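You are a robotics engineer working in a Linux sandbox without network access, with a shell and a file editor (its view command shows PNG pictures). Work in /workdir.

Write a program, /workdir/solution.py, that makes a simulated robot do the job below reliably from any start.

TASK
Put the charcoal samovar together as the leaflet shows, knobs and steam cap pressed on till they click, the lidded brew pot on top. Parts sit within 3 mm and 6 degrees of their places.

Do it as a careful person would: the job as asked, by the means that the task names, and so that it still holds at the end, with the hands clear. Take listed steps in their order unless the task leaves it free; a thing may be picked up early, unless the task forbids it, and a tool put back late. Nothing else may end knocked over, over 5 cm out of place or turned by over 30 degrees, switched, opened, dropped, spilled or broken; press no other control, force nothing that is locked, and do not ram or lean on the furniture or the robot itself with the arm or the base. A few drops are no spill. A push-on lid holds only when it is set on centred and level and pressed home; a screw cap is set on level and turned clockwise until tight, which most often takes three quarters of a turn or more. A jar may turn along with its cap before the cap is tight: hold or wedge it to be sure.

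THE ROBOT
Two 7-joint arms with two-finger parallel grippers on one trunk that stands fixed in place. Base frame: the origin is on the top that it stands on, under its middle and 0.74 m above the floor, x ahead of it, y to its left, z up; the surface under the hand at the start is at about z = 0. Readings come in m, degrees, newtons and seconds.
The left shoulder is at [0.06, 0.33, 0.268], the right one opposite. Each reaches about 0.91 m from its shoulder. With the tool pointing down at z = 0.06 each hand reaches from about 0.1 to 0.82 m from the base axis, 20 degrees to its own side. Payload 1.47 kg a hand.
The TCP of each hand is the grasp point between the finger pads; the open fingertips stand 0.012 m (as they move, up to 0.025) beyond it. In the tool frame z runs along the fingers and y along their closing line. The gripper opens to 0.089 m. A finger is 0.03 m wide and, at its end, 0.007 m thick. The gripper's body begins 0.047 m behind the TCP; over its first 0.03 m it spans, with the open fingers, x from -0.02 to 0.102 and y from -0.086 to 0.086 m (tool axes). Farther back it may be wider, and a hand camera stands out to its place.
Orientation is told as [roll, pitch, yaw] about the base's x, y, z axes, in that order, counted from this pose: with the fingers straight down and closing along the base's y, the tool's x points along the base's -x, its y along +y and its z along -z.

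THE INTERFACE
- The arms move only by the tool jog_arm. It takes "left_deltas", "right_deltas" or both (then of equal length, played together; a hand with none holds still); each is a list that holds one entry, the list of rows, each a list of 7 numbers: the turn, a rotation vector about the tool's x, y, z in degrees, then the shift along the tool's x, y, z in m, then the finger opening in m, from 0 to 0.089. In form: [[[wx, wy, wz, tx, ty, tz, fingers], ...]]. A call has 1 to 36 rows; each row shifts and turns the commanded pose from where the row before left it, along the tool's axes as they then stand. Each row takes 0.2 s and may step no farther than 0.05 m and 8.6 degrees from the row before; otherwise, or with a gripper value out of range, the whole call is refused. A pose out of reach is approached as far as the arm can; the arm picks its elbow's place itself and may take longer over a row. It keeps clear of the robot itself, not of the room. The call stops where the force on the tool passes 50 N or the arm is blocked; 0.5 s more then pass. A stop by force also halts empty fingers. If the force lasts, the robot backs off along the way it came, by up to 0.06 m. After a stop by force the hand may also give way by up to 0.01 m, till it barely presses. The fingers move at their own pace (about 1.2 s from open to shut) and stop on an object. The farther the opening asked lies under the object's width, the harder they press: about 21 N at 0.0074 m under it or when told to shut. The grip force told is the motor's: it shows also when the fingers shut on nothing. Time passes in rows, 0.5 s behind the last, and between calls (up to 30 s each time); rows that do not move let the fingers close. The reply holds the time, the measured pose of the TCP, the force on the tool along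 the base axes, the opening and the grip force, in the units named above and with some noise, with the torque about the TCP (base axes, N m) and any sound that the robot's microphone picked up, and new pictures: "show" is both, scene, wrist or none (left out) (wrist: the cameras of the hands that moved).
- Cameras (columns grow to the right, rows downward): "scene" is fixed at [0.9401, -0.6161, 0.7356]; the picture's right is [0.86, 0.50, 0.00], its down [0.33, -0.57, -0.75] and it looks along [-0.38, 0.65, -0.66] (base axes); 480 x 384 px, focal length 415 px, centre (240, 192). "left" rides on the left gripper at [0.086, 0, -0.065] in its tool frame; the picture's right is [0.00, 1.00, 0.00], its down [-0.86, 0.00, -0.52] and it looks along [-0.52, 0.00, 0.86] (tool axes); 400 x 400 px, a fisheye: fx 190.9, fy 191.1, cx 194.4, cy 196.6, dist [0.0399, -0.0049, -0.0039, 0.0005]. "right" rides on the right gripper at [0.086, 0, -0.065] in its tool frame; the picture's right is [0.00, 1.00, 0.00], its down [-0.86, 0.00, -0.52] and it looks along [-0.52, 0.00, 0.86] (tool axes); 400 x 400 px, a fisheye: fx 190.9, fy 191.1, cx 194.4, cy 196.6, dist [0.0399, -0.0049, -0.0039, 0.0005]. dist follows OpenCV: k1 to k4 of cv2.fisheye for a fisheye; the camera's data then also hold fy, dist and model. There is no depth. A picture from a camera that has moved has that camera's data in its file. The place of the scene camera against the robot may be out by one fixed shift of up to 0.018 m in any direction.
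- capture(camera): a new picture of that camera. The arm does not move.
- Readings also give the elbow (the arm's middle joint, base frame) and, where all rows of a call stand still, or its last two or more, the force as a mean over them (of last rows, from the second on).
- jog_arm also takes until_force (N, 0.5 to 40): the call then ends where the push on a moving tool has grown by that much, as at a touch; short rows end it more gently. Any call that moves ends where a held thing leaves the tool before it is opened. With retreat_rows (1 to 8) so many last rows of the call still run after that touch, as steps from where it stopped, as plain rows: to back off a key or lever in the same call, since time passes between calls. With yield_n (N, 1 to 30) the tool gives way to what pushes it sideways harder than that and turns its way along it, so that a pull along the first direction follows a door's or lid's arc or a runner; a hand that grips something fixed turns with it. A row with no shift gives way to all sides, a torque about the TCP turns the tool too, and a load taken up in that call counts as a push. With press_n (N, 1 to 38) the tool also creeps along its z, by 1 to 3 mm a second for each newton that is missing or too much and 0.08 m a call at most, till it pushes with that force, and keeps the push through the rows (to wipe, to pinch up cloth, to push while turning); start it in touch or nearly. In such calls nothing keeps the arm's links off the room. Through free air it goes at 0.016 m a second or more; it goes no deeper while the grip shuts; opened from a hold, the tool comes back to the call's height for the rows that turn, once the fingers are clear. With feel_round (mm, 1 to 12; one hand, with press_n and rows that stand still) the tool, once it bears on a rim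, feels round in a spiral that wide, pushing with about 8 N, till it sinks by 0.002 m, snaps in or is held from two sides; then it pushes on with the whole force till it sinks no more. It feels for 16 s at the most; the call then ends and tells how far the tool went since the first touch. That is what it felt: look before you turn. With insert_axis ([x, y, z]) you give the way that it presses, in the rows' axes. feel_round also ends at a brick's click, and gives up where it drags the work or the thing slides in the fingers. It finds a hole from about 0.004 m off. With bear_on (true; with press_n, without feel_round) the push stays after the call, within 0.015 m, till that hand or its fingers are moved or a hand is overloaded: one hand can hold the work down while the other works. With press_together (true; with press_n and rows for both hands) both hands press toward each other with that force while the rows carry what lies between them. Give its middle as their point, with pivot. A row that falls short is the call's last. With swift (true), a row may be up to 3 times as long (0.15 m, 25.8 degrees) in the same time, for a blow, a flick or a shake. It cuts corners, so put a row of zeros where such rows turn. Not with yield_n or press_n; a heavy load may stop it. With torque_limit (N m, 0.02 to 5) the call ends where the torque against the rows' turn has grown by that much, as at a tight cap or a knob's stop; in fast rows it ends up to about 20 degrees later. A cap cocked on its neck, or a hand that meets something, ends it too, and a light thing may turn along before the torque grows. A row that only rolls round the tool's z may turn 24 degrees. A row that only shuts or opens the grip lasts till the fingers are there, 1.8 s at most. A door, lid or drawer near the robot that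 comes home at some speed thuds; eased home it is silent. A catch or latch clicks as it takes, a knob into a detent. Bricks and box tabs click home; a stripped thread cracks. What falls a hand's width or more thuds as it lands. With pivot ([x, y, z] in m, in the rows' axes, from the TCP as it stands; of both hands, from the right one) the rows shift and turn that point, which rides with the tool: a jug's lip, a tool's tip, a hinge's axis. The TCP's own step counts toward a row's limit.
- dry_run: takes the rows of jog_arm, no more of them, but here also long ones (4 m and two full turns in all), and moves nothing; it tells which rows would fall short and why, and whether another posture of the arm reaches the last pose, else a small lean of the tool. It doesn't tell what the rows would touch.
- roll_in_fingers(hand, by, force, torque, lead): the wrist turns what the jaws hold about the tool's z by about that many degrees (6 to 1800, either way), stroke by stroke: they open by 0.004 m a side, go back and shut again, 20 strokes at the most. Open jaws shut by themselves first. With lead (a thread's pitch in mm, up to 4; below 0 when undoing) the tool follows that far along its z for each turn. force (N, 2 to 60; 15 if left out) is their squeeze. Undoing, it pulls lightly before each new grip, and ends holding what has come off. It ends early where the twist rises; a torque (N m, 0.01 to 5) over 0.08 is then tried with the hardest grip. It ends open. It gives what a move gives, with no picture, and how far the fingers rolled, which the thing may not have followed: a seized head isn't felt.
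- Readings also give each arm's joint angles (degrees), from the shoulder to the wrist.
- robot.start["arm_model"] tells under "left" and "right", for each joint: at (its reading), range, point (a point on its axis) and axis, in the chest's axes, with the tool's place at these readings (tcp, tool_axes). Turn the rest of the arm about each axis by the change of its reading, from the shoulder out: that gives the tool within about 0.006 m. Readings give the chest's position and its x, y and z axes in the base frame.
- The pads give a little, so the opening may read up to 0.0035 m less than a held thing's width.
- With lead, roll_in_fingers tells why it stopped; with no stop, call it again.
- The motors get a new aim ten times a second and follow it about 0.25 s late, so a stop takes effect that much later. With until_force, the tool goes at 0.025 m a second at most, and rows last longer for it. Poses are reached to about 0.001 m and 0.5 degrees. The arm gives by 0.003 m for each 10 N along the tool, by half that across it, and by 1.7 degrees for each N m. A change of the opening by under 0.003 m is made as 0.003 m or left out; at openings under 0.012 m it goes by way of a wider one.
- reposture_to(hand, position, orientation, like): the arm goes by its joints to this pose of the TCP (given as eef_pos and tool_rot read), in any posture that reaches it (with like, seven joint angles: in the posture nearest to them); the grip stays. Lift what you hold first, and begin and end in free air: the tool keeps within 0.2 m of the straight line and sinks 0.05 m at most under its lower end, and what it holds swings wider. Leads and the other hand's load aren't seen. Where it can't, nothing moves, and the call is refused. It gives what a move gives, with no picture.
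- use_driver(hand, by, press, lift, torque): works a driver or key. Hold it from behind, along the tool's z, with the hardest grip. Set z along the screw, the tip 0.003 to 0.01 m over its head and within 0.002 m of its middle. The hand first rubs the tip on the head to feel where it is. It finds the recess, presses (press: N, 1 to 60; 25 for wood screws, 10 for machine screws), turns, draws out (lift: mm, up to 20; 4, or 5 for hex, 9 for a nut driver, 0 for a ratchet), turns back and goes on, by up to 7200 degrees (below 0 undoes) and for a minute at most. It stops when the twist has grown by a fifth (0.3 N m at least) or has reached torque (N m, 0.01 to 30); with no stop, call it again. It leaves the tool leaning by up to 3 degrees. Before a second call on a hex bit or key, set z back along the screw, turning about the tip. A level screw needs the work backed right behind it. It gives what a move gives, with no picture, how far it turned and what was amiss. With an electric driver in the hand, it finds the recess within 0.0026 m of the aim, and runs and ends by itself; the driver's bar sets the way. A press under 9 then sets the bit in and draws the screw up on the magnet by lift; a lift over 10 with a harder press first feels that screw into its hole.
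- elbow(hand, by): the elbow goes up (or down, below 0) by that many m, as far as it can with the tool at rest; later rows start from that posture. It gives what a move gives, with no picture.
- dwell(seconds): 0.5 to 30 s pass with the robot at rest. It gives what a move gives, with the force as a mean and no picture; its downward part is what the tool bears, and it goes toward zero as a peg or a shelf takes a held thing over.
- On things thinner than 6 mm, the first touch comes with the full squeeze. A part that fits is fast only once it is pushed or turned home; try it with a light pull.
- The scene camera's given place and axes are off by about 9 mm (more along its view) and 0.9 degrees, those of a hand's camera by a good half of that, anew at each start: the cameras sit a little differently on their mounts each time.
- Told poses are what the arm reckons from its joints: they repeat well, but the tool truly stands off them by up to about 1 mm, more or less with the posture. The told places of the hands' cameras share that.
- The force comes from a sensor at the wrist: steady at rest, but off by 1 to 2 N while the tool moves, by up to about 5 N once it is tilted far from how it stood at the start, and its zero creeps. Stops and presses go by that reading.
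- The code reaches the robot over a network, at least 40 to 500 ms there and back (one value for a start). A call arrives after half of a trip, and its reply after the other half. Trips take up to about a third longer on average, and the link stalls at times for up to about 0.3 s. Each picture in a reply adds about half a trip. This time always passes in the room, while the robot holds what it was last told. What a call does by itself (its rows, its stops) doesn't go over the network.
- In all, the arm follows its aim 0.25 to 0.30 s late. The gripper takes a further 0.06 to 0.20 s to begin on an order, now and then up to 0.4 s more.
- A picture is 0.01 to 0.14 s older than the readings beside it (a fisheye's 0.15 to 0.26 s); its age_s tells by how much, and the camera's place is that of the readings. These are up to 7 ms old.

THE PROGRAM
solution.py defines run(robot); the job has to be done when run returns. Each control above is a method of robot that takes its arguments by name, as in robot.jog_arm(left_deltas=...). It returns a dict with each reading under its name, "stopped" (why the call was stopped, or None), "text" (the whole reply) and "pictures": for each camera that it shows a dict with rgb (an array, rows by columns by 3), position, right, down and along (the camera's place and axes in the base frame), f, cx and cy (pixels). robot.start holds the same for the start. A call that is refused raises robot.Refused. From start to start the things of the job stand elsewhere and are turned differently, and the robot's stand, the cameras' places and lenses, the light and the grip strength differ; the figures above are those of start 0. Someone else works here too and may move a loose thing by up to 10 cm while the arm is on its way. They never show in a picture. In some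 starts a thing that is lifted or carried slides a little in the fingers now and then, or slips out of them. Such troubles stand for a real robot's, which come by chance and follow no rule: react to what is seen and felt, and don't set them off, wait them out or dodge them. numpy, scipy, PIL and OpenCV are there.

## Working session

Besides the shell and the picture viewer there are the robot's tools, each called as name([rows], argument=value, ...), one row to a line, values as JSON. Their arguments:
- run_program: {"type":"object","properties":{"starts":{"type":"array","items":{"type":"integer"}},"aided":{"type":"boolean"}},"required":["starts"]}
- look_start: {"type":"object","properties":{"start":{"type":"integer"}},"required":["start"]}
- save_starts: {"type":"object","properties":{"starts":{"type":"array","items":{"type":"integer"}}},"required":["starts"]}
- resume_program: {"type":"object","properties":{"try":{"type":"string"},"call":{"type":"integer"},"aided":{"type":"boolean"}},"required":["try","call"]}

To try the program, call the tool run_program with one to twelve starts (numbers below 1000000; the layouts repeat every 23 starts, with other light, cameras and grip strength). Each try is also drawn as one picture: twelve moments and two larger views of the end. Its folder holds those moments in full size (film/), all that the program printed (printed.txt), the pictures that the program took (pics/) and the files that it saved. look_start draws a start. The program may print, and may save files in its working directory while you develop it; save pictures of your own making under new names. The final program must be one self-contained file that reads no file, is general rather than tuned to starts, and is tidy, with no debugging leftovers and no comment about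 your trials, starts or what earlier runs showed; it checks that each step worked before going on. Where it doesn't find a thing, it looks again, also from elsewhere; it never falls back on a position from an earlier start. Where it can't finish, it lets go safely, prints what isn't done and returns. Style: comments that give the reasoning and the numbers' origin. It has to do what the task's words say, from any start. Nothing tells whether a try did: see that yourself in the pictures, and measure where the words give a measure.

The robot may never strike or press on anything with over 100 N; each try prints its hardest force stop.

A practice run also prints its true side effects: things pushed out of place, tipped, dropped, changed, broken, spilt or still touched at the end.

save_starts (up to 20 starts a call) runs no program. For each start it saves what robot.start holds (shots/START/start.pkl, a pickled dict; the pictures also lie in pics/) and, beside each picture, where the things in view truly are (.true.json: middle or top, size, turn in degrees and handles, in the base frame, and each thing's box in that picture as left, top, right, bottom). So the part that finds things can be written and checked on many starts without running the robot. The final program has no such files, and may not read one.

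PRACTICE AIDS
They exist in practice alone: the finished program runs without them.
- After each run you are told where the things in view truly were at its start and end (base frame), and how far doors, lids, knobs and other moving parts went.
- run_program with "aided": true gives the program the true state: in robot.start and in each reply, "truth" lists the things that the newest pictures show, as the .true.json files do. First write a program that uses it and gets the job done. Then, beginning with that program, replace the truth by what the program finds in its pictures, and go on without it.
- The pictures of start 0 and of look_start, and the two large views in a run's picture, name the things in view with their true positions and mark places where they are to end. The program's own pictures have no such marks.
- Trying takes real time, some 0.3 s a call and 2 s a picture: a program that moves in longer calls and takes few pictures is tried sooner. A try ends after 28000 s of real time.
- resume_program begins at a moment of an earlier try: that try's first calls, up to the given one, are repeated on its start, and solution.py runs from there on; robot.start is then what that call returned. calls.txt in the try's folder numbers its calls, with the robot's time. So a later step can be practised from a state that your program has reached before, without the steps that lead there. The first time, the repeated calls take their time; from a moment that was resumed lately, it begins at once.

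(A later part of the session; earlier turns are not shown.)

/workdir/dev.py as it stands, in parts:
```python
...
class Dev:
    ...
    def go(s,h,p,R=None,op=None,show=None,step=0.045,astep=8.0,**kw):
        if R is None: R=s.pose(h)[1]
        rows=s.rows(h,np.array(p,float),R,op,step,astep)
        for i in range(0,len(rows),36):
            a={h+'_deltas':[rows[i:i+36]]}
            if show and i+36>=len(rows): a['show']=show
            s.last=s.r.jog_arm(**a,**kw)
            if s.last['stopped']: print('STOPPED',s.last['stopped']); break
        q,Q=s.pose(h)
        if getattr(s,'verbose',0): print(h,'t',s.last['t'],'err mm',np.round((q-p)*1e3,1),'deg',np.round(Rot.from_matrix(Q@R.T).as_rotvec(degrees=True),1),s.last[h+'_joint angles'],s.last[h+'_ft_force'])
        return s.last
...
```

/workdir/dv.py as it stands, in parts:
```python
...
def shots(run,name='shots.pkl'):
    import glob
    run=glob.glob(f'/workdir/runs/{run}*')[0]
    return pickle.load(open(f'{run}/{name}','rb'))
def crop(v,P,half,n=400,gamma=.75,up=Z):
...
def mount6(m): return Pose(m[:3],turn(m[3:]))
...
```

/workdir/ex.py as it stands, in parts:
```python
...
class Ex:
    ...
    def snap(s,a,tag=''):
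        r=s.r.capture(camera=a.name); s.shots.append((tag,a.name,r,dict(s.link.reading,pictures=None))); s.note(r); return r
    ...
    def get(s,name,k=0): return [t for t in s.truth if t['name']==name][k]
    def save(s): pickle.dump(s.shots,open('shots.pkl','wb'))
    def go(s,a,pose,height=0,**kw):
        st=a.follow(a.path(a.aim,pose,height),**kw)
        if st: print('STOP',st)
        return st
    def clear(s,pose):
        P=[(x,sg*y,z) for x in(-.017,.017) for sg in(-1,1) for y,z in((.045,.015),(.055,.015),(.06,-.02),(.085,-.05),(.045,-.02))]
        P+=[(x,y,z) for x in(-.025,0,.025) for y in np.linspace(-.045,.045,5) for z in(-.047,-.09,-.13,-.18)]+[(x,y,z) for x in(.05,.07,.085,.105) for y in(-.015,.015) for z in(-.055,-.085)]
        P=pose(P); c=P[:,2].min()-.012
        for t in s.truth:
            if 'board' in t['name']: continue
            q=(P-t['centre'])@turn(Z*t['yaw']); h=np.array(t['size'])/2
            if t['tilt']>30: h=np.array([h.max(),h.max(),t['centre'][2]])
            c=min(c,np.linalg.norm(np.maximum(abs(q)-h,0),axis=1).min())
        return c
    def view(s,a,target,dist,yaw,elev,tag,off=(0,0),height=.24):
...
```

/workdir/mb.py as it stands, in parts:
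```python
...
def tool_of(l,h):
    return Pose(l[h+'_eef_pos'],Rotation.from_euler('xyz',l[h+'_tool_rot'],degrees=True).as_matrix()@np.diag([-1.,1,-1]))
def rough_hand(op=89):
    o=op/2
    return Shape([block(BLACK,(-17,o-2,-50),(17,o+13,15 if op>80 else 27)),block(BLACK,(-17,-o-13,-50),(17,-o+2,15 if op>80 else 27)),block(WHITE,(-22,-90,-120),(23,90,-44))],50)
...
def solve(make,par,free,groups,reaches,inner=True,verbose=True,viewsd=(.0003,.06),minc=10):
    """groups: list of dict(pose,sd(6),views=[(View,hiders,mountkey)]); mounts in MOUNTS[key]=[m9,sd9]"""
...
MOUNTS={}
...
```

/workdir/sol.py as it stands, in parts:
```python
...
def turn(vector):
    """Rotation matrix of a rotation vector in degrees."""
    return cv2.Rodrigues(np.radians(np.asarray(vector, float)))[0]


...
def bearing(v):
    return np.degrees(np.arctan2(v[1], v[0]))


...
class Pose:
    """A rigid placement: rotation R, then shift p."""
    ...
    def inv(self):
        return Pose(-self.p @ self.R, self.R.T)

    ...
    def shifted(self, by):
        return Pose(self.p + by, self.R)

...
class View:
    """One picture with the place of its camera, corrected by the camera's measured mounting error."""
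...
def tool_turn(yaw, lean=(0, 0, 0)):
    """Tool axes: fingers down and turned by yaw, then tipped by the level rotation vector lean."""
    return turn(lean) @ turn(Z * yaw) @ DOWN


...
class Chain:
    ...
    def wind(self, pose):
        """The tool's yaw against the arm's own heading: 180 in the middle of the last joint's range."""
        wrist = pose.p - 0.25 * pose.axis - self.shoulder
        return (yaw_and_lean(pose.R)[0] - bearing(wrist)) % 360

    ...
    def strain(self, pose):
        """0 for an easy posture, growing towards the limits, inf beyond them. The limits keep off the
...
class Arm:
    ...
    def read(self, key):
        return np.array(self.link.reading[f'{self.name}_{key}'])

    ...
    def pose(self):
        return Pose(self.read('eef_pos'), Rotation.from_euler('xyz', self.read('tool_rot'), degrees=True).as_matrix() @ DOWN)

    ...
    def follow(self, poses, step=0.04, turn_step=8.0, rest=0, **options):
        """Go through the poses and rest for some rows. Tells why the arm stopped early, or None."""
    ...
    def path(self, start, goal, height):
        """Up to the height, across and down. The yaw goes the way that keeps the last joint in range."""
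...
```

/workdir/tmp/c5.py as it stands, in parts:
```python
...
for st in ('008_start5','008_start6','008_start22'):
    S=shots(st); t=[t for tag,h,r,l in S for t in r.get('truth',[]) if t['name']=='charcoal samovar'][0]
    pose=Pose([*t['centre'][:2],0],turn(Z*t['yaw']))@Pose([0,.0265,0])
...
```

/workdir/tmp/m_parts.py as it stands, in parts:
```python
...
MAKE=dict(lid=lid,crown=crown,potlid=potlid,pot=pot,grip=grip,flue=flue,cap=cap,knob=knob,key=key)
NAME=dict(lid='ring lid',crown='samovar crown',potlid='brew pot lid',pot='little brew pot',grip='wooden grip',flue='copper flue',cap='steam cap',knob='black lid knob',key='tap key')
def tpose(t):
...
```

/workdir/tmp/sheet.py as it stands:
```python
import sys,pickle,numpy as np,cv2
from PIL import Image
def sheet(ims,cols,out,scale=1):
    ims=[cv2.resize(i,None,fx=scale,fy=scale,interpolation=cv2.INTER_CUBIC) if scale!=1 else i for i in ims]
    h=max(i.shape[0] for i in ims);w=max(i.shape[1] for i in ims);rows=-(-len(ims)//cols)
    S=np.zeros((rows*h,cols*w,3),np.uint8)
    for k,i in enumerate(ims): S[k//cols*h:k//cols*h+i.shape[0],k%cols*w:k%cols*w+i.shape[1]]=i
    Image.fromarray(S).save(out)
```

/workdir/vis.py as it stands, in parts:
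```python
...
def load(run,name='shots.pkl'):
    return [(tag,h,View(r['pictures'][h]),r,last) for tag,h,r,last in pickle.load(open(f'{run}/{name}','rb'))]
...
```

View /workdir/tmp/a.png

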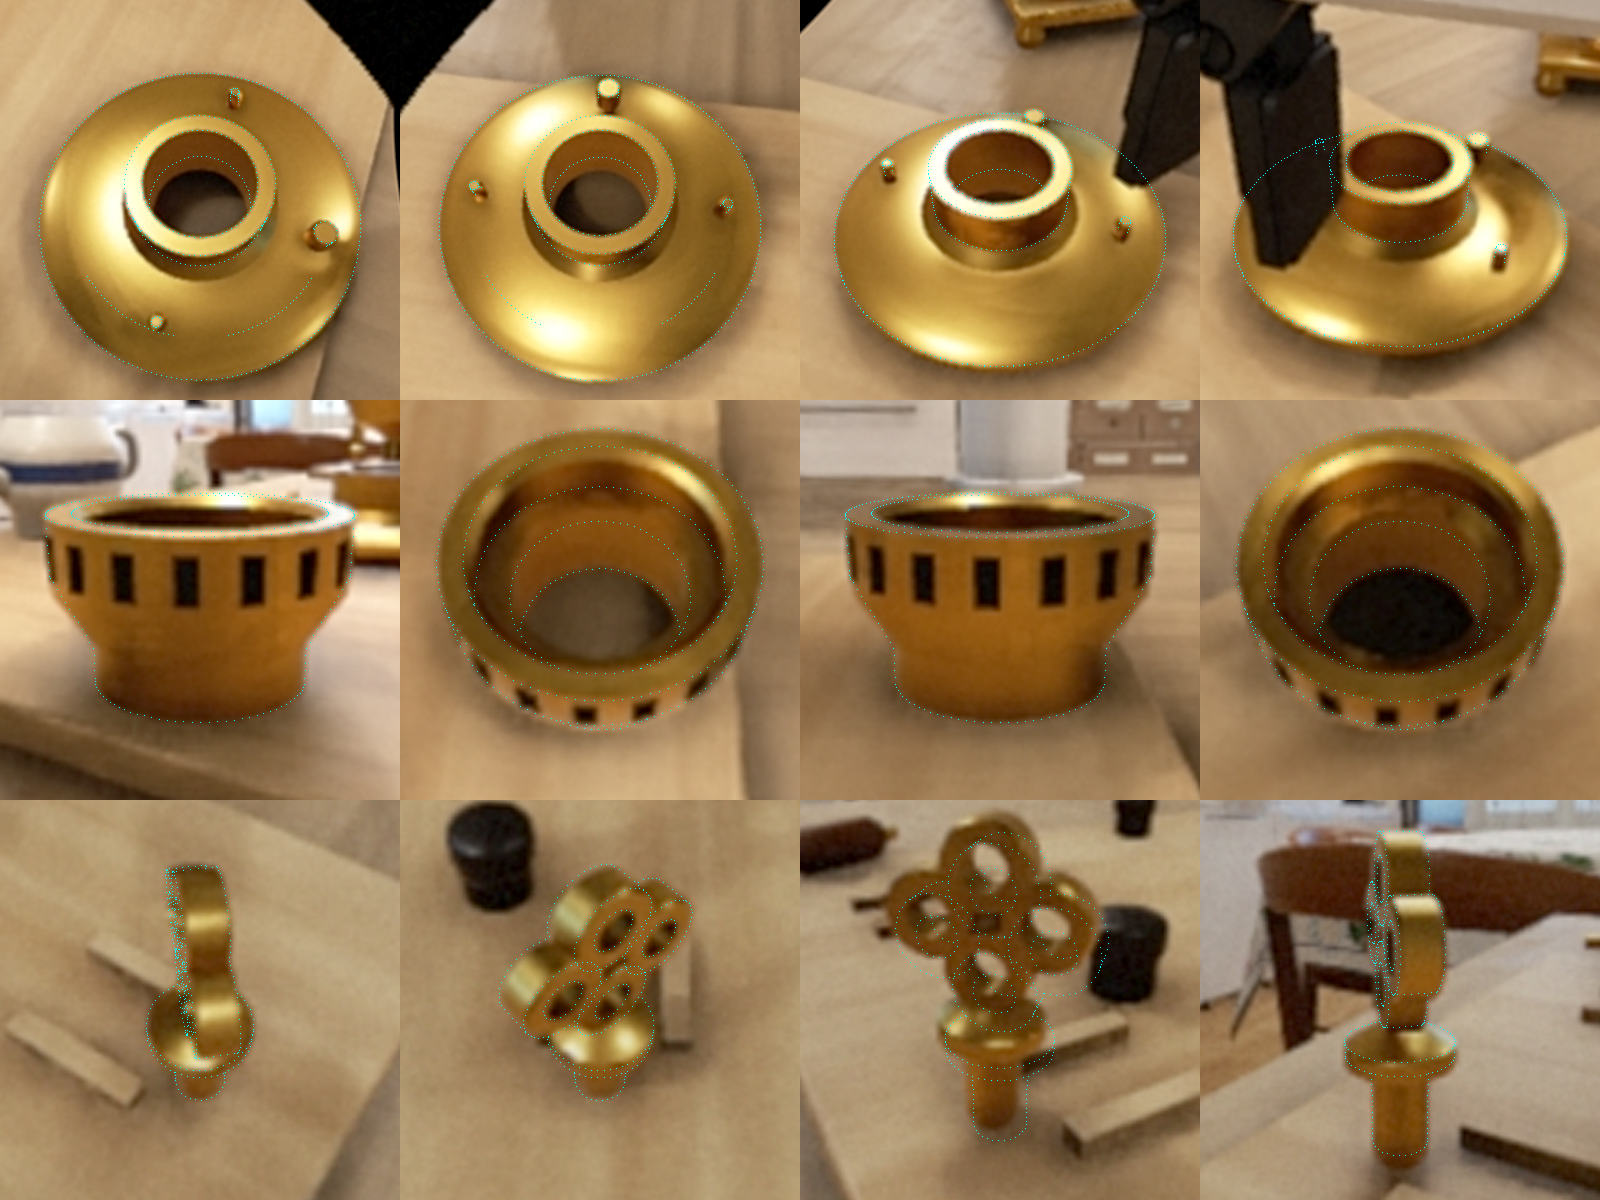

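```bash
cd /workdir && cat > solution.py <<'E'
import sys; sys.path.insert(0,'/workdir')
from ex import *
import re
def ext(w): return np.interp(w*1e3,[0,20,30,50,70,89],[24.2,25,24.8,22.9,18.8,12.3])*1e-3
def run(robot):
    e=Ex(robot)
    try: body(e)
    finally: e.save()
def body(e):
    t=e.get('charcoal samovar'); S=Pose([*t['centre'][:2],0],turn(Z*t['yaw']))@Pose([0,.0265,0]); sy=t['yaw']
    rng=np.random.default_rng(1)
    park={'left':Pose([.3,.45,.35],tool_turn(180)),'right':Pose([.3,-.45,.35],tool_turn(180))}
    for a in (e.L,e.R): e.go(a,park[a.name],.38)
    for a in (e.L,e.R):
        for yaw in np.linspace(30,330,8):
            for k in range(20):
                if e.view(a,S.p+[0,0,.12],rng.uniform(.13,.26),yaw,rng.uniform(35,88),'cal',(rng.uniform(-12,35),rng.uniform(-30,30)),.25): break
        e.go(a,park[a.name],.3)
    def say(a,tag):
        tx=e.link.reading['text']; snd=[l for l in tx.split('\n') if re.search('sound|click|thud|felt|touch|sank',l,re.I)]
        print(' ',tag,S.inv(a.pose.p)*1e3,'F',a.read('ft_force'),'w',round(a.width*1e3,1),a.read('gripper_force'),e.link.reading['stopped'],snd)
    def settle(a,goal):
        a.follow([goal],rest=2); a.follow([Pose(a.aim.p+goal.p-a.pose.p,goal.R@a.pose.R.T@a.aim.R)],rest=1)
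    def do(a,name,k,width,tip,yaws,goal,goalyaw,period,press,show=True,H=.3,dx=0):
        """tip: fingertip height over the part's underside; goal: the part's underside in samovar frame (mm)"""
        o=e.L if a is e.R else e.R
        t=[t for t in e.truth if t['name']==name and np.linalg.norm(np.array(t['centre'])[:2]-S.p[:2])>.1 and t['centre'][2]<.1][0]
        c=np.array(t['centre']); a.opening=min(.089,width+.022)
        e.view(a,c,.17,180,80,'pre '+name,height=H)
        t=min([t for t in e.truth if t['name']==name],key=lambda t:np.linalg.norm(np.array(t['centre'])-c)); c=np.array(t['centre']); z0=c[2]-t['size'][2]/2
        best=[]
        for y in yaws:
          for m in range(int(360/period)):
            g=Pose([c[0],c[1],z0+tip+ext(width)],tool_turn(t['yaw']+y)); g=g.shifted(g.R[:,0]*dx)
            T=Pose(S(np.array(goal)*1e-3)+[0,0,tip+ext(width)],tool_turn(sy+goalyaw+y+m*period)); T=T.shifted(T.R[:,0]*dx)
            best.append((a.chain.strain(g)[0]+a.chain.strain(T)[0]+a.chain.strain(T.shifted([0,0,.06]))[0]+1e-4*abs(a.chain.wind(T)-180)+1e-4*abs(a.chain.wind(g)-180),len(best),g,T))
        s,_,g,T=min(best); print(name,t['centre'],t['yaw'],'strain',round(s,2))
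        e.go(a,g.shifted([0,0,.04]),.15); settle(a,g.shifted([0,0,.04])); a.follow([a.aim.shifted([0,0,-.04])],step=.01,rest=1); e.snap(a,'around '+name)
        a.opening=0; a.follow([a.aim]); say(a,'shut'); e.snap(a,'shut '+name)
        a.follow([a.aim.shifted([0,0,.05])],step=.015); say(a,'lift'); e.snap(a,'held '+name)
        if show:
            P=np.array([.45,a.chain.side*.08,.36]); oy=270 if o is e.L else 90
            for j,y in enumerate((180,90,135) if a is e.R else (180,270,225)):
                e.go(a,Pose(P,tool_turn(y+(0 if a is e.R else 0))),.3)
                for el in ((5,-22) if j%2==0 else (-22,5)):
                    if not e.view(o,P-[0,0,.03],.2+width*.4,oy,el,'seen '+name,height=.33): print('no view',el)
            e.snap(a,'held '+name); e.go(o,park[o.name],.35)
        up=.02 if name not in('copper flue','ring lid') else .1 if name=='copper flue' else .05
        e.go(a,T.shifted([0,0,up]),max(H,T.p[2]+up)); settle(a,T.shifted([0,0,up])); say(a,'over'); r=e.snap(a,'over '+name)
        for t in r['truth']:
            if t['name']==name and t['centre'][2]>.1: print('   truth',S.inv(t['centre'])*1e3,t['yaw']-sy,t['tilt'])
        a.follow([a.aim.shifted([0,0,-up-.02])],step=.002,until_force=3); say(a,'touch'); e.snap(a,'touch '+name)
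        a.follow([a.aim],rest=6,press_n=press,feel_round=4); say(a,'felt'); print('   ',e.link.reading['text'][:330].replace('\n',' | ')); e.snap(a,'felt '+name)
        a.opening=width+.012; a.follow([a.aim]); say(a,'open')
        a.follow([a.aim.shifted([0,0,.06])],step=.01); r=e.snap(a,'after '+name)
        for t in r['truth']:
            if t['name'] in(name,'charcoal samovar') and t['centre'][2]>.07: print('   truth',t['name'],S.inv(t['centre'])*1e3,t['yaw']-sy,t['tilt'])
        a.follow([Pose([*a.aim.p[:2],max(H,a.aim.p[2])],a.aim.R)])
    R,L=e.R,e.L; rd=range(0,360,30)
    do(R,'wooden grip',0,.018,.002,(90,270),(88,0,116.6),0,180,5)
    do(R,'wooden grip',0,.018,.002,(90,270),(-88,0,116.6),0,180,5,show=False)
    do(R,'tap key',0,.006,.031,(0,180),(0,-88,73),0,180,8)
    do(R,'copper flue',0,.032,.095,rd,(0,0,66.5),0,30,8)
    e.go(R,park['right'],.3)
    do(L,'ring lid',0,.044,.019,(0,180),(0,0,142),0,360,8)
    e.go(L,park['left'],.3)
    def tang(name,w,tip,x,y,z,show):
        t=[t for t in e.truth if t['name']==name and t['centre'][2]<.1][0]
        do(R,name,0,w,tip,(bearing([x,y])-t['yaw']+sy+180*k for k in(0,1)),(x,y,z),t['yaw']-sy,180,35,show)
    tang('steam cap',.017,.006,0,40,155,True)
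    tang('black lid knob',.02,.009,40,0,155,True)
    tang('black lid knob',.02,.009,-40,0,155,False)
    e.go(R,park['right'],.3)
    do(L,'samovar crown',0,.058,.02,rd,(0,0,174),0,30,8)
    do(L,'little brew pot',0,.058,.02,(0,180),(0,0,195),0,360,5,H=.34)
    do(L,'brew pot lid',0,.013,.015,rd,(0,0,240),0,30,4,H=.34)
    for yaw in (200,250,300):
        for el in (10,35,65): e.view(L,S.p+[0,0,.2],.21,yaw,el,'end',height=.36)
    e.go(L,park['left'],.36)
    for yaw in (50,100,150):
        for el in (10,35,65): e.view(R,S.p+[0,0,.2],.21,yaw,el,'end',height=.36)
    e.go(R,park['right'],.36)
E
```

```text
(no output)
```

run_program(starts=[11], aided=true)

```text
start 11: the program crashed; ended at 759 s after 366 calls; force stops 0; side effects: coal pot is still touched; picture: runs/009_start11/film.png
truly, at the start (base frame, m): charcoal samovar middle [0.525, 0.039, 0.075], turned 90.0 degrees; copper flue middle [0.511, -0.339, 0.07], turned 36.0 degrees; ring lid middle [0.448, 0.221, 0.026], turned -171.0 degrees; tap key middle [0.44, -0.193, 0.037], turned -9.0 degrees; wooden grip middle [0.388, -0.113, 0.019], turned 36.0 degrees; wooden grip middle [0.504, -0.11, 0.019], turned 76.0 degrees; samovar crown middle [0.404, 0.342, 0.027], turned 1.0 degrees; little brew pot middle [0.601, 0.279, 0.036], turned -15.0 degrees; brew pot lid middle [0.581, 0.422, 0.023], turned 129.0 degrees; black lid knob middle [0.682, -0.205, 0.011], turned 169.0 degrees; black lid knob middle [0.62, -0.09, 0.011], turned -157.0 degrees; steam cap middle [0.605, -0.311, 0.019], turned 127.0 degrees; samovar leaflet middle [0.213, -0.051, 0.133], turned 98.0 degrees; drying board middle [0.542, 0.316, 0.005], turned 88.0 degrees; polishing board middle [0.527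, -0.222, 0.015], turned 92.0 degrees
truly, at the end (base frame, m): charcoal samovar middle [0.525, 0.054, 0.075], turned 95.0 degrees; copper flue middle [0.497, 0.051, 0.126], turned 63.0 degrees; ring lid middle [0.497, 0.052, 0.159], turned 103.0 degrees; tap key middle [0.584, 0.059, 0.099], turned 98.0 degrees; wooden grip middle [0.506, -0.036, 0.126], turned 95.0 degrees; wooden grip middle [0.504, -0.11, 0.019], turned 76.0 degrees; samovar crown middle [0.39, 0.31, 0.026], turned -74.0 degrees; little brew pot middle [0.45, 0.08, 0.344], turned -1.0 degrees; brew pot lid middle [0.581, 0.422, 0.023], turned 129.0 degrees; black lid knob middle [0.499, 0.087, 0.167], turned 174.0 degrees; black lid knob middle [0.471, -0.076, 0.009], turned -12.0 degrees; steam cap middle [0.469, 0.042, 0.167], turned 102.0 degrees; samovar leaflet middle [0.213, -0.051, 0.133], turned 98.0 degrees; drying board middle [0.542, 0.316, 0.005], turned 88.0 degrees
 F [ 0.6 -0.1  0.4] w 31.8 0.0 None ['heard: thud']
   truth charcoal samovar [ 15.  -26.5  75. ] 5.0 0
   truth black lid knob [ 48.   -0.5 167. ] 84.0 0
samovar crown [0.404, 0.342, 0.027] 1.0 strain 0.28
  shut [303.1  94.3  52.1] F [-0.2 -0.5  0.5] w 58.1 26.0 None []
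  lift [302.8  94.  102. ] F [-0.1 -0.8  0.1] w 55.1 1.0 None []
STOP stopped in row 1 (left hand): the held thing left the tool; the commanded pose is now the measured one
  over [  0.2   0.1 236. ] F [-0.4 -0.7  0.3] w 0.0 20.3 None []
  touch [ -0.4   0.  210.2] F [-0.4 -0.6  1.1] w 0.0 20.8 stopped in row 16 (left hand): the force on the tool changed by as much as was asked; the commanded pose now lies on the row's line, as far along as the tool got []
  felt [ -0.6  -3.5 210.5] F [-2.6 -1.   8.5] w 0.0 20.7 None ['the left tool went since the first touch: [0.003, 0.0001, 0.0001]']
    t: 732.0 | left_eef_pos: [0.502, 0.0384, 0.2105] | left_tool_rot: [-0.2, 0.1, 150.0] | left_ft_force: [-2.6, -1.0, 8.5] | left_mean force: [-2.54, -0.96, 8.5] | left_wrist_torque: [0.11, 0.1, 0.02] | left_grip_width: 0.0 | left_gripper_force: 20.7 | left_joint angles: [-83.2, -64.5, 81.3, 99.8, 63.2, 93.3, -35.8] | left_elbow: [0.081, 0.065, 0.40
  open [ -0.5  -3.8 210.7] F [-0.4 -0.5  0.2] w 69.6 0.1 None []
   truth charcoal samovar [ 15.  -26.5  75. ] 5.0 0
little brew pot [0.601, 0.279, 0.036] -15.0 strain 0.01
  shut [ 239.7 -102.2   51.3] F [-0.5 -0.4  0.5] w 58.1 25.3 None []
  lift [ 239.9 -102.3  101.3] F [-0.4 -0.3 -0.6] w 58.1 25.0 None []
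Traceback (most recent call last):
  File "solution.py", line 7, in run
    try: body(e)
         ~~~~^^^
  File "solution.py", line 75, in body
    do(L,'little brew pot',0,.058,.02,(0,180),(0,0,195),0,360,5,H=.34)
    ~~^^^^^^^^^^^^^^^^^^^^^^^^^^^^^^^^^^^^^^^^^^^^^^^^^^^^^^^^^^^^^^^^
  File "solution.py", line 46, in do
    if not e.view(o,P-[0,0,.03],.2+width*.4,oy,el,'seen '+name,height=.33): print('no view',el)
           ~~~~~~^^^^^^^^^^^^^^^^^^^^^^^^^^^^^^^^^^^^^^^^^^^^^^^^^^^^^^^^^
  File "/workdir/ex.py", line 37, in view
    if s.clear(p)<.008: return False
       ~~~~~~~^^^
  File "/workdir/ex.py", line 28, in clear
    q=(P-t['centre'])@turn(Z*t['yaw']); h=np.array(t['size'])/2
                             ~^^^^^^^
KeyError: 'yaw'
```

```bash
cd /workdir && cut -c1-230 runs/009_start11/printed.txt | grep -v '^    t:' | sed 's/stopped in row \([0-9]*\) ([a-z]* hand): the force on the tool changed.*got/TOUCH/' | head -100; ./py - <<'E'
from dv import *
S=shots('009')
for tag,h,r,l in S[-3:]:
    print(tag,[t for t in r['truth'] if 'yaw' not in t])
print([t for t in S[-1][2]['truth'] if 'pot' in t['name']])
E
```

```text
wooden grip [0.388, -0.113, 0.019] 36.0 strain 0.23
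  shut [-152.2  111.1   37.2] F [ 0.  -0.2  0.1] w 17.8 25.9 None []
  lift [-151.8  111.2   87.2] F [ 0.1 -0.1 -0.1] w 0.0 16.2 stopped in row 4 (right hand): the held thing left the tool; the commanded pose is now the measured one []
  over [ 88.2   0.3 162.9] F [ 0.3  0.  -0.1] w 0.0 20.4 None []
  touch [ 88.5   0.  123.4] F [0.3 0.  0.1] w 0.0 20.8 None []
  felt [ 91.1  -0.6 116.8] F [-1.6 -1.1  5.8] w 0.0 20.0 None ['the right tool went since the first touch: [0.0002, 0.0023, -0.0012]']
  open [ 93.5   0.9 119.9] F [-0.3  4.5  3.9] w 29.2 0.1 None []
   truth charcoal samovar [ -3.  -26.5  75. ] -1.0 0
wooden grip [0.356, -0.045, 0.009] -168.0 strain 0.25
  shut [-83.5 142.5  26.9] F [ 0.2  0.2 -0.1] w 17.8 26.1 None []
  lift [-84.3 142.5  76.9] F [ 0.3  0.2 -0.3] w 17.8 26.0 None []
  over [-87.5   0.1 164.2] F [ 0.2  0.1 -0.2] w 17.8 25.6 None []
   truth [-88.   -0.5 147. ] -1.0 61
  touch [-87.7   0.1 158.3] F [-0.5 -0.4  0.1] w 17.8 25.6 TOUCH []
  felt [-88.4   1.2 143.3] F [-0.1 -0.7  0.6] w 17.8 25.9 stopped in row 7 (right hand): it sank and bears again, or is held from two sides; the commanded pose is now the measured one ['the right tool went since the first touch: [
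  open [-88.4   1.1 143.2] F [0.4 0.1 0. ] w 29.6 0.1 None []
   truth charcoal samovar [ -1.  -27.5  75. ] 0.0 0
   truth wooden grip [-89.    0.5 126. ] 0.0 63
tap key [0.44, -0.193, 0.037] -9.0 strain 0.06
  shut [-232.3   58.7   65.6] F [0.3 0.2 0.1] w 5.9 25.3 None []
  lift [-232.9   58.5  115.9] F [ 0.2 -0.3 -0.5] w 5.9 24.9 None []
  over [ -0.4 -88.1 148.5] F [ 0.1  0.  -0.1] w 5.9 25.3 None []
   truth [ -1.  -87.5 120. ] 0.0 0
  touch [  0.1 -87.4 141.5] F [-0.3  0.3 -0.5] w 5.9 25.9 TOUCH []
  felt [  6.5 -86.3 126.8] F [-2.7 -3.5  8.7] w 5.9 25.5 None ['the right tool went since the first touch: [-0.0014, 0.0064, -0.0005]']
  open [  6.6 -86.2 126.8] F [0.2 0.  0.1] w 18.1 0.0 None []
   truth charcoal samovar [  7.  -26.5  75. ] -1.0 0
   truth tap key [  6.  -86.5  99. ] 0.0 0
copper flue [0.511, -0.339, 0.07] 36.0 strain 0.0
  shut [-377.4  -12.3  129. ] F [ 0.3 -0.1  0.2] w 31.8 26.5 None []
  lift [-377.4  -12.4  179.6] F [ 0.2 -0.2 -1. ] w 31.8 26.6 None []
  over [ -0.3   0.4 285.7] F [ 0.4  0.1 -1.2] w 31.8 25.9 None []
   truth [  0.    0.5 226. ] -35.0 0
  touch [  0.5  -0.3 207.7] F [0.7 0.2 0.1] w 31.8 25.5 TOUCH []
  felt [  6.   -0.4 184.3] F [ 0.4 -0.2  0. ] w 31.4 26.3 stopped in row 7 (right hand): it sank and bears again, or is held from two sides; the commanded pose is now the measured one ['the right tool went since the first touch: [
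  open [  6.   -0.5 184.3] F [ 0.6  0.  -0.2] w 44.0 0.1 None []
   truth charcoal samovar [  7.  -26.5  75. ] -1.0 0
   truth copper flue [  8.    2.5 126. ] -41.0 0
ring lid [0.448, 0.221, 0.026] -171.0 strain 0.12
  shut [182.4  50.3  52. ] F [-0.8 -0.7  1.6] w 42.9 25.0 None []
  lift [181.2  50.4 102.7] F [ 0.  -0.7 -1.2] w 42.9 25.3 None []
  over [  0.2   0.1 234.6] F [ 0.  -0.5 -1.1] w 42.9 25.3 None []
   truth [  1.    0.5 208. ] 0.0 0
  touch [ -0.2   0.2 227.9] F [-0.1 -0.9  0.5] w 42.9 25.5 TOUCH []
  felt [  5.2   2.8 184.4] F [-0.1 -0.5  1.5] w 42.9 25.2 stopped in row 7 (left hand): it sank and bears again, or is held from two sides; the commanded pose is now the measured one ['the left tool went since the first touch: [-0
  open [  5.4   2.7 184.3] F [ 0.  -0.4  0.5] w 55.5 0.0 None []
   truth charcoal samovar [  7.  -26.5  75. ] -1.0 0
   truth ring lid [  6.    2.5 159. ] 0.0 0
steam cap [0.605, -0.311, 0.019] 127.0 strain 0.0
  shut [-350.6 -105.2   40.7] F [ 0.7 -0.2 -0.1] w 16.6 25.8 None []
  lift [-349.7 -106.5   90.9] F [ 0.6 -0.4  0. ] w 16.6 26.3 None []
  over [  0.1  40.7 205.6] F [ 0.7 -0.1  0. ] w 16.6 26.0 None []
   truth [  0.   38.5 184. ] 37.0 0
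  touch [  0.5  40.4 194.6] F [ 0.6 -0.3  1. ] w 16.6 25.7 TOUCH []
  felt [  3.6  41.3 181.2] F [ 0.3 -0.2  0.4] w 16.6 25.9 stopped in row 7 (right hand): it sank and bears again, or is held from two sides; the commanded pose is now the measured one ['the right tool went since the first touch: [
  open [  3.6  41.3 181. ] F [ 0.5 -0.3  0.2] w 29.2 0.0 None []
   truth charcoal samovar [  9.  -23.5  75. ] 2.0 0
   truth steam cap [  3.   35.5 168. ] 13.0 48
black lid knob [0.682, -0.205, 0.011] 169.0 strain 0.01
  shut [-244.2 -183.2   34.9] F [ 0.6 -0.4  0.2] w 19.2 26.5 None []
  lift [-243.1 -183.1   84.7] F [ 0.7 -0.4  0.1] w 19.2 25.6 None []
  over [ 40.1   0.4 208.3] F [ 0.5 -0.5  0.2] w 18.9 26.0 None []
   truth [ 40.    0.5 182. ] 80.0 0
  touch [ 39.9   0.2 199.8] F [ 0.4 -0.4  1. ] w 18.9 25.5 TOUCH []
  felt [ 45.6   1.5 192.9] F [ 0.6 -0.8  0.3] w 18.9 25.1 stopped in row 7 (right hand): it sank and bears again, or is held from two sides; the commanded pose is now the measured one ['the right tool went since the first touch: [
  open [ 45.2   1.  192.9] F [ 0.5 -0.5  0.1] w 31.4 0.0 None []
   truth charcoal samovar [  9.  -23.5  75. ] 2.0 0
   truth black lid knob [ 45.    0.5 167. ] 80.0 0
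black lid knob [0.62, -0.09, 0.011] -157.0 strain 0.01
  shut [-128.7 -121.4   34.7] F [ 1.2 -0.4  1.7] w 19.6 25.6 None []
  lift [-128.5 -121.1   84.5] F [ 0.8 -0.3  0.2] w 19.6 26.1 None []
  over [-39.1  -0.1 208.4] F [ 0.8 -0.2  0.4] w 19.6 26.4 None []
   truth [ 45.    0.5 167. ] 80.0 0
   truth [-40.   -0.5 184. ] -247.0 0
  touch [-39.9  -0.3 190.9] F [ 0.6 -0.4  1.1] w 19.6 25.8 TOUCH []
  felt [-52.8  -0.7 179.9] F [ 0.  -0.2  1.9] w 19.2 26.2 stopped in row 7 (right hand): it sank and bears again, or is held from two sides; the commanded pose is now the measured one ['the right tool went since the first touch: [
  open [-53.1  -1.2 179.7] F [ 0.6 -0.1  0.4] w 31.8 0.0 None ['heard: thud']
   truth charcoal samovar [ 15.  -26.5  75. ] 5.0 0
   truth black lid knob [ 48.   -0.5 167. ] 84.0 0
samovar crown [0.404, 0.342, 0.027] 1.0 strain 0.28
  shut [303.1  94.3  52.1] F [-0.2 -0.5  0.5] w 58.1 26.0 None []
  lift [302.8  94.  102. ] F [-0.1 -0.8  0.1] w 55.1 1.0 None []
STOP stopped in row 1 (left hand): the held thing left the tool; the commanded pose is now the measured one
  over [  0.2   0.1 236. ] F [-0.4 -0.7  0.3] w 0.0 20.3 None []
  touch [ -0.4   0.  210.2] F [-0.4 -0.6  1.1] w 0.0 20.8 TOUCH []
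  felt [ -0.6  -3.5 210.5] F [-2.6 -1.   8.5] w 0.0 20.7 None ['the left tool went since the first touch: [0.003, 0.0001, 0.0001]']
  open [ -0.5  -3.8 210.7] F [-0.4 -0.5  0.2] w 69.6 0.1 None []
   truth charcoal samovar [ 15.  -26.5  75. ] 5.0 0
little brew pot [0.601, 0.279, 0.036] -15.0 strain 0.01
  shut [ 239.7 -102.2   51.3] F [-0.5 -0.4  0.5] w 58.1 25.3 None []
  lift [ 239.9 -102.3  101.3] F [-0.4 -0.3 -0.6] w 58.1 25.0 None []
Traceback (most recent call last):
  File "solution.py", line 7, in run
    try: body(e)
         ~~~~^^^
  File "solution.py", line 75, in body
around little brew pot [{'name': 'teal cloth', 'centre': [0.621, 0.676, 0.018], 'corners': [[0.688, 0.715, 0.028], [0.525, 0.77, 0.012], [0.523, 0.624, 0.014], [0.633, 0.573, 0.009]], 'top_z': 0.05, 'own_corners': [[0.64, 0.67, 0.001], [0.684, 0.605, 0.015], [0.633, 0.573, 0.009], [0.545, 0.756, 0.001]], 'lies_open': 0.3}]
shut little brew pot [{'name': 'teal cloth', 'centre': [0.621, 0.676, 0.018], 'corners': [[0.688, 0.715, 0.028], [0.525, 0.77, 0.012], [0.523, 0.624, 0.014], [0.633, 0.573, 0.009]], 'top_z': 0.05, 'own_corners': [[0.64, 0.67, 0.001], [0.684, 0.605, 0.015], [0.633, 0.573, 0.009], [0.545, 0.756, 0.001]], 'lies_open': 0.3}]
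held little brew pot [{'name': 'teal cloth', 'centre': [0.621, 0.676, 0.018], 'corners': [[0.688, 0.715, 0.028], [0.525, 0.77, 0.012], [0.523, 0.624, 0.014], [0.633, 0.573, 0.009]], 'top_z': 0.05, 'own_corners': [[0.64, 0.67, 0.001], [0.684, 0.605, 0.015], [0.633, 0.573, 0.009], [0.545, 0.756, 0.001]], 'lies_open': 0.3}]
[{'name': 'little brew pot', 'centre': [0.601, 0.279, 0.086], 'size': [0.102, 0.058, 0.052], 'yaw': -16.0, 'tilt': 0, 'foot_top_z': [0.06, 0.112]}, {'name': 'brew pot lid', 'centre': [0.581, 0.422, 0.023], 'size': [0.04, 0.04, 0.026], 'yaw': 129.0, 'tilt': 0, 'foot_top_z': [0.01, 0.036]}]
```

View /workdir/runs/009_start11/film.png

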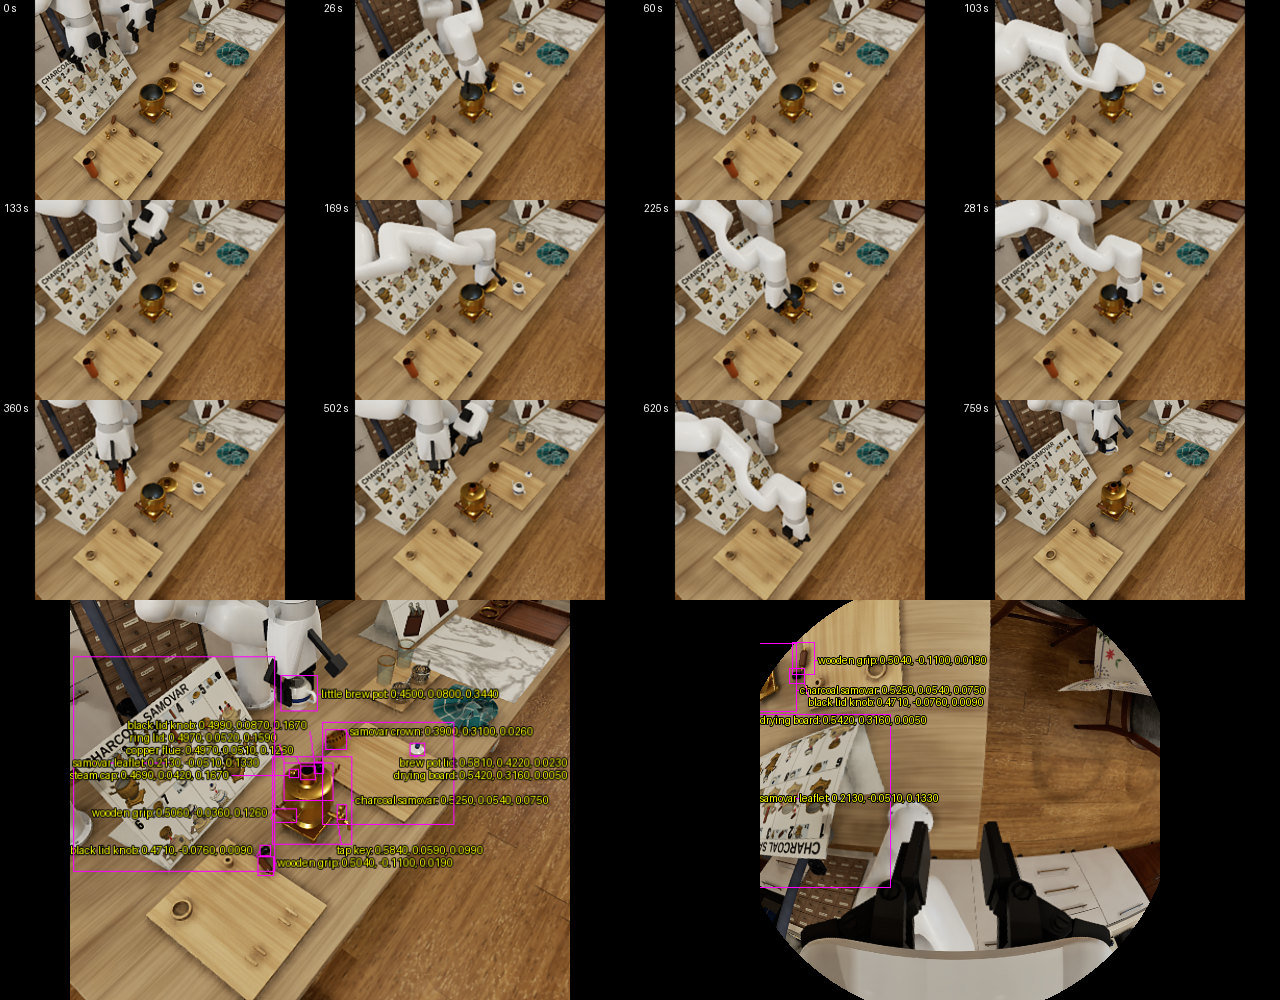

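```bash
cd /workdir && grep -n -i 'heard' runs/009_start11/printed.txt | sed 's/.*\(felt \[[^]]*\]\).*\(heard.*\)/\1 \2/' | cut -c1-200; head -3 runs/009_start11/calls.txt | cut -c1-300; cat > tmp/c8.py <<'E'
from m_sam import *
import m_parts as mp
G,M,par=pickle.load(open('tmp/g008b.pkl','rb'))
S=shots('009'); hand=rough_hand()
for h in('left','right'): MOUNTS[h]=[np.zeros(6),np.r_[[.006]*3,[.6]*3]]
g=dict(pose=Pose([.525,.039,0],turn(Z*90))@Pose([0,.0265,0]),sd=[.001,.001,1e-9,1e-9,1e-9,.5],views=[(View(r['pictures'][h]),[(hand,tool_of(l,h))],h) for tag,h,r,l in S if tag=='cal'])
solve(make,par,{},[g],[12,12,10,8,6,4],inner=False,viewsd=(1e-6,1e-4),verbose=False)
solve(make,par,{},[g],[3,2,2,1.5,1.5])
pickle.dump(MOUNTS,open('tmp/m009.pkl','wb'))
ims=[]
for name,half,dz in(('tap key',.035,.03),('copper flue',.075,.06),('ring lid',.065,.028),('steam cap',.02,.022),('black lid knob',.02,.024)):
    ks=[k for k,s in enumerate(S) if s[0]=='seen '+name]; print(name,ks)
    for k in ks[:4]:
        tag,h,r,l=S[k]; v=View(r['pictures'][h],mount6(MOUNTS[h][0][:6])); o='left' if h=='right' else 'right'
        ims.append(crop(v,tool_of(l,o)((0,0,dz)),half,300)[0])
sheet(ims,4,'tmp/a.png')
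E
./py tmp/c8.py
```

```text
85:  open [-53.1  -1.2 179.7] F [ 0.6 -0.1  0.4] w 31.8 0.0 None ['heard: thud']
1 5.9 s jog_arm
2 11.7 s jog_arm
3 17.6 s jog_arm
med 0.332 14764 
left [-0.85 -0.98  4.78 -0.26 -0.01 -0.46 -0.   -0.    0.  ] [0.22 0.19 0.14 0.05 0.06 0.07 0.   0.   0.  ]
right [-1.2   0.68  6.29 -0.42  0.4  -0.3   0.   -0.   -0.  ] [0.26 0.19 0.15 0.05 0.06 0.07 0.   0.   0.  ]
pose [495.95  38.96  -0.  ] [-0.   -0.   89.91] tilt 0.0
tap key [40, 41, 42, 43, 44, 45]
copper flue [55, 56, 57, 58, 59, 60]
ring lid [69, 70, 71, 72, 73, 74]
steam cap [83, 84, 85, 86, 87, 88]
black lid knob [98, 99, 100, 101, 102, 103]
```

View /workdir/tmp/a.png

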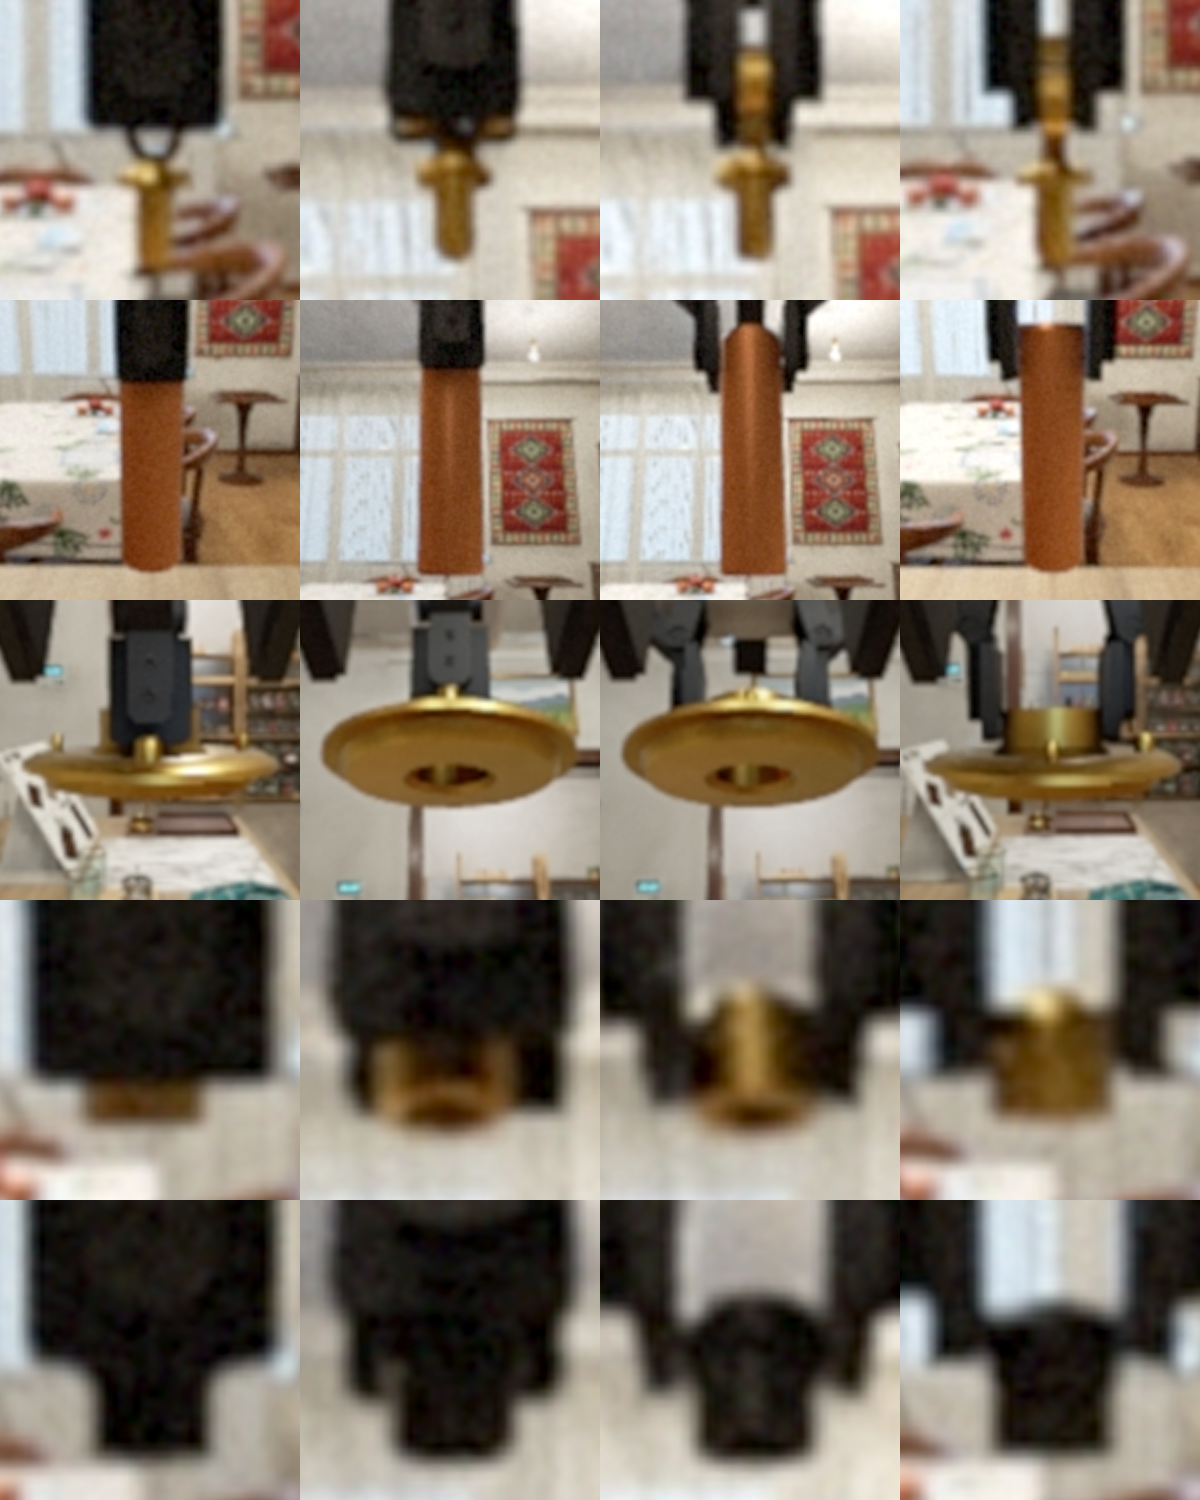

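```bash
cd /workdir
sed -i "s/if 'board' in t\['name'\]: continue/if 'board' in t['name'] or 'yaw' not in t or 'size' not in t: continue/" ex.py
python3 - <<'E'
s=open('solution.py').read()
s=s.replace("Pose([0,.0265,0])","Pose([0,.029,0])")
s=s.replace("""    def do(a,name""","""    def do(*A,**K):
        for k in range(3):
            if once(*A,**K): return
    def once(a,name""")
s=s.replace("""        o=e.L if a is e.R else e.R
""","""        o=e.L if a is e.R else e.R
        t=e.get('charcoal samovar'); S2=Pose([*t['centre'][:2],0],turn(Z*t['yaw']))@Pose([0,.029,0])
        if np.linalg.norm(S2.p-S.p)>.0012: S.p=S2.p; print('moved',S.p)
""")
s=s.replace("""say(a,'lift'); e.snap(a,'held '+name)
""","""a.follow([a.aim],rest=3); say(a,'lift'); r=e.snap(a,'held '+name)
        if a.width<width-.003:
            a.opening=.089; e.go(a,Pose([*a.aim.p[:2],.2],a.aim.R)); r=e.snap(a,'lost '+name); print('LOST',[(t['centre'],t['tilt']) for t in r['truth'] if t['name']==name]); return False
""")
s=s.replace("""        a.follow([a.aim],rest=6,press_n=press,feel_round=4); say(a,'felt'); print('   ',e.link.reading['text'][:330].replace('\\n',' | ')); e.snap(a,'felt '+name)
""","""        for f in press:
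            a.follow([a.aim],rest=6,press_n=f); say(a,f'press {f}')
        e.snap(a,'felt '+name)
""")
s=s.replace("""        a.follow([Pose([*a.aim.p[:2],max(H,a.aim.p[2])],a.aim.R)])
""","""        if max(press)>30:
            a.opening=0; a.follow([a.aim]); a.follow([a.aim.shifted([0,0,-.06])],step=.002,until_force=3); say(a,'tip touch')
            for f in (20,37): a.follow([a.aim],rest=8,press_n=f); say(a,f'tip press {f}')
            a.follow([a.aim.shifted([0,0,.04])],step=.01); r=e.snap(a,'pressed '+name)
            print([(S.inv(t['centre'])*1e3,t['tilt']) for t in r['truth'] if t['name']==name])
        a.follow([Pose([*a.aim.p[:2],max(H,a.aim.p[2])],a.aim.R)]); return True
""")
s=s.replace("180,5)","180,[4])").replace("180,5,show=False","180,[4],show=False").replace("0,180,8)","0,180,[5,15],show=False)").replace("66.5),0,30,8)","66.5),0,30,[5,15],show=False)")
s=s.replace("(0,0,142),0,360,8)","(0,0,143),0,360,[5,15],show=False)").replace("180,35,show","180,[6,12,20,35],False").replace("(0,0,174),0,30,8)","(0,0,175),0,30,[5,15])").replace("0,360,5,H","0,360,[4],H").replace("0,30,4,H","0,30,[3],H")
s=s.replace("'sound|click|thud|felt|touch|sank'","'heard|click'").replace("e.link.reading['stopped'],snd","str(e.link.reading['stopped'])[-95:-55],snd")
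s=s.replace("for yaw in np.linspace(30,330,8):","for yaw in np.linspace(30,330,4):")
open('solution.py','w').write(s)
E
```

```text
(no output)
```

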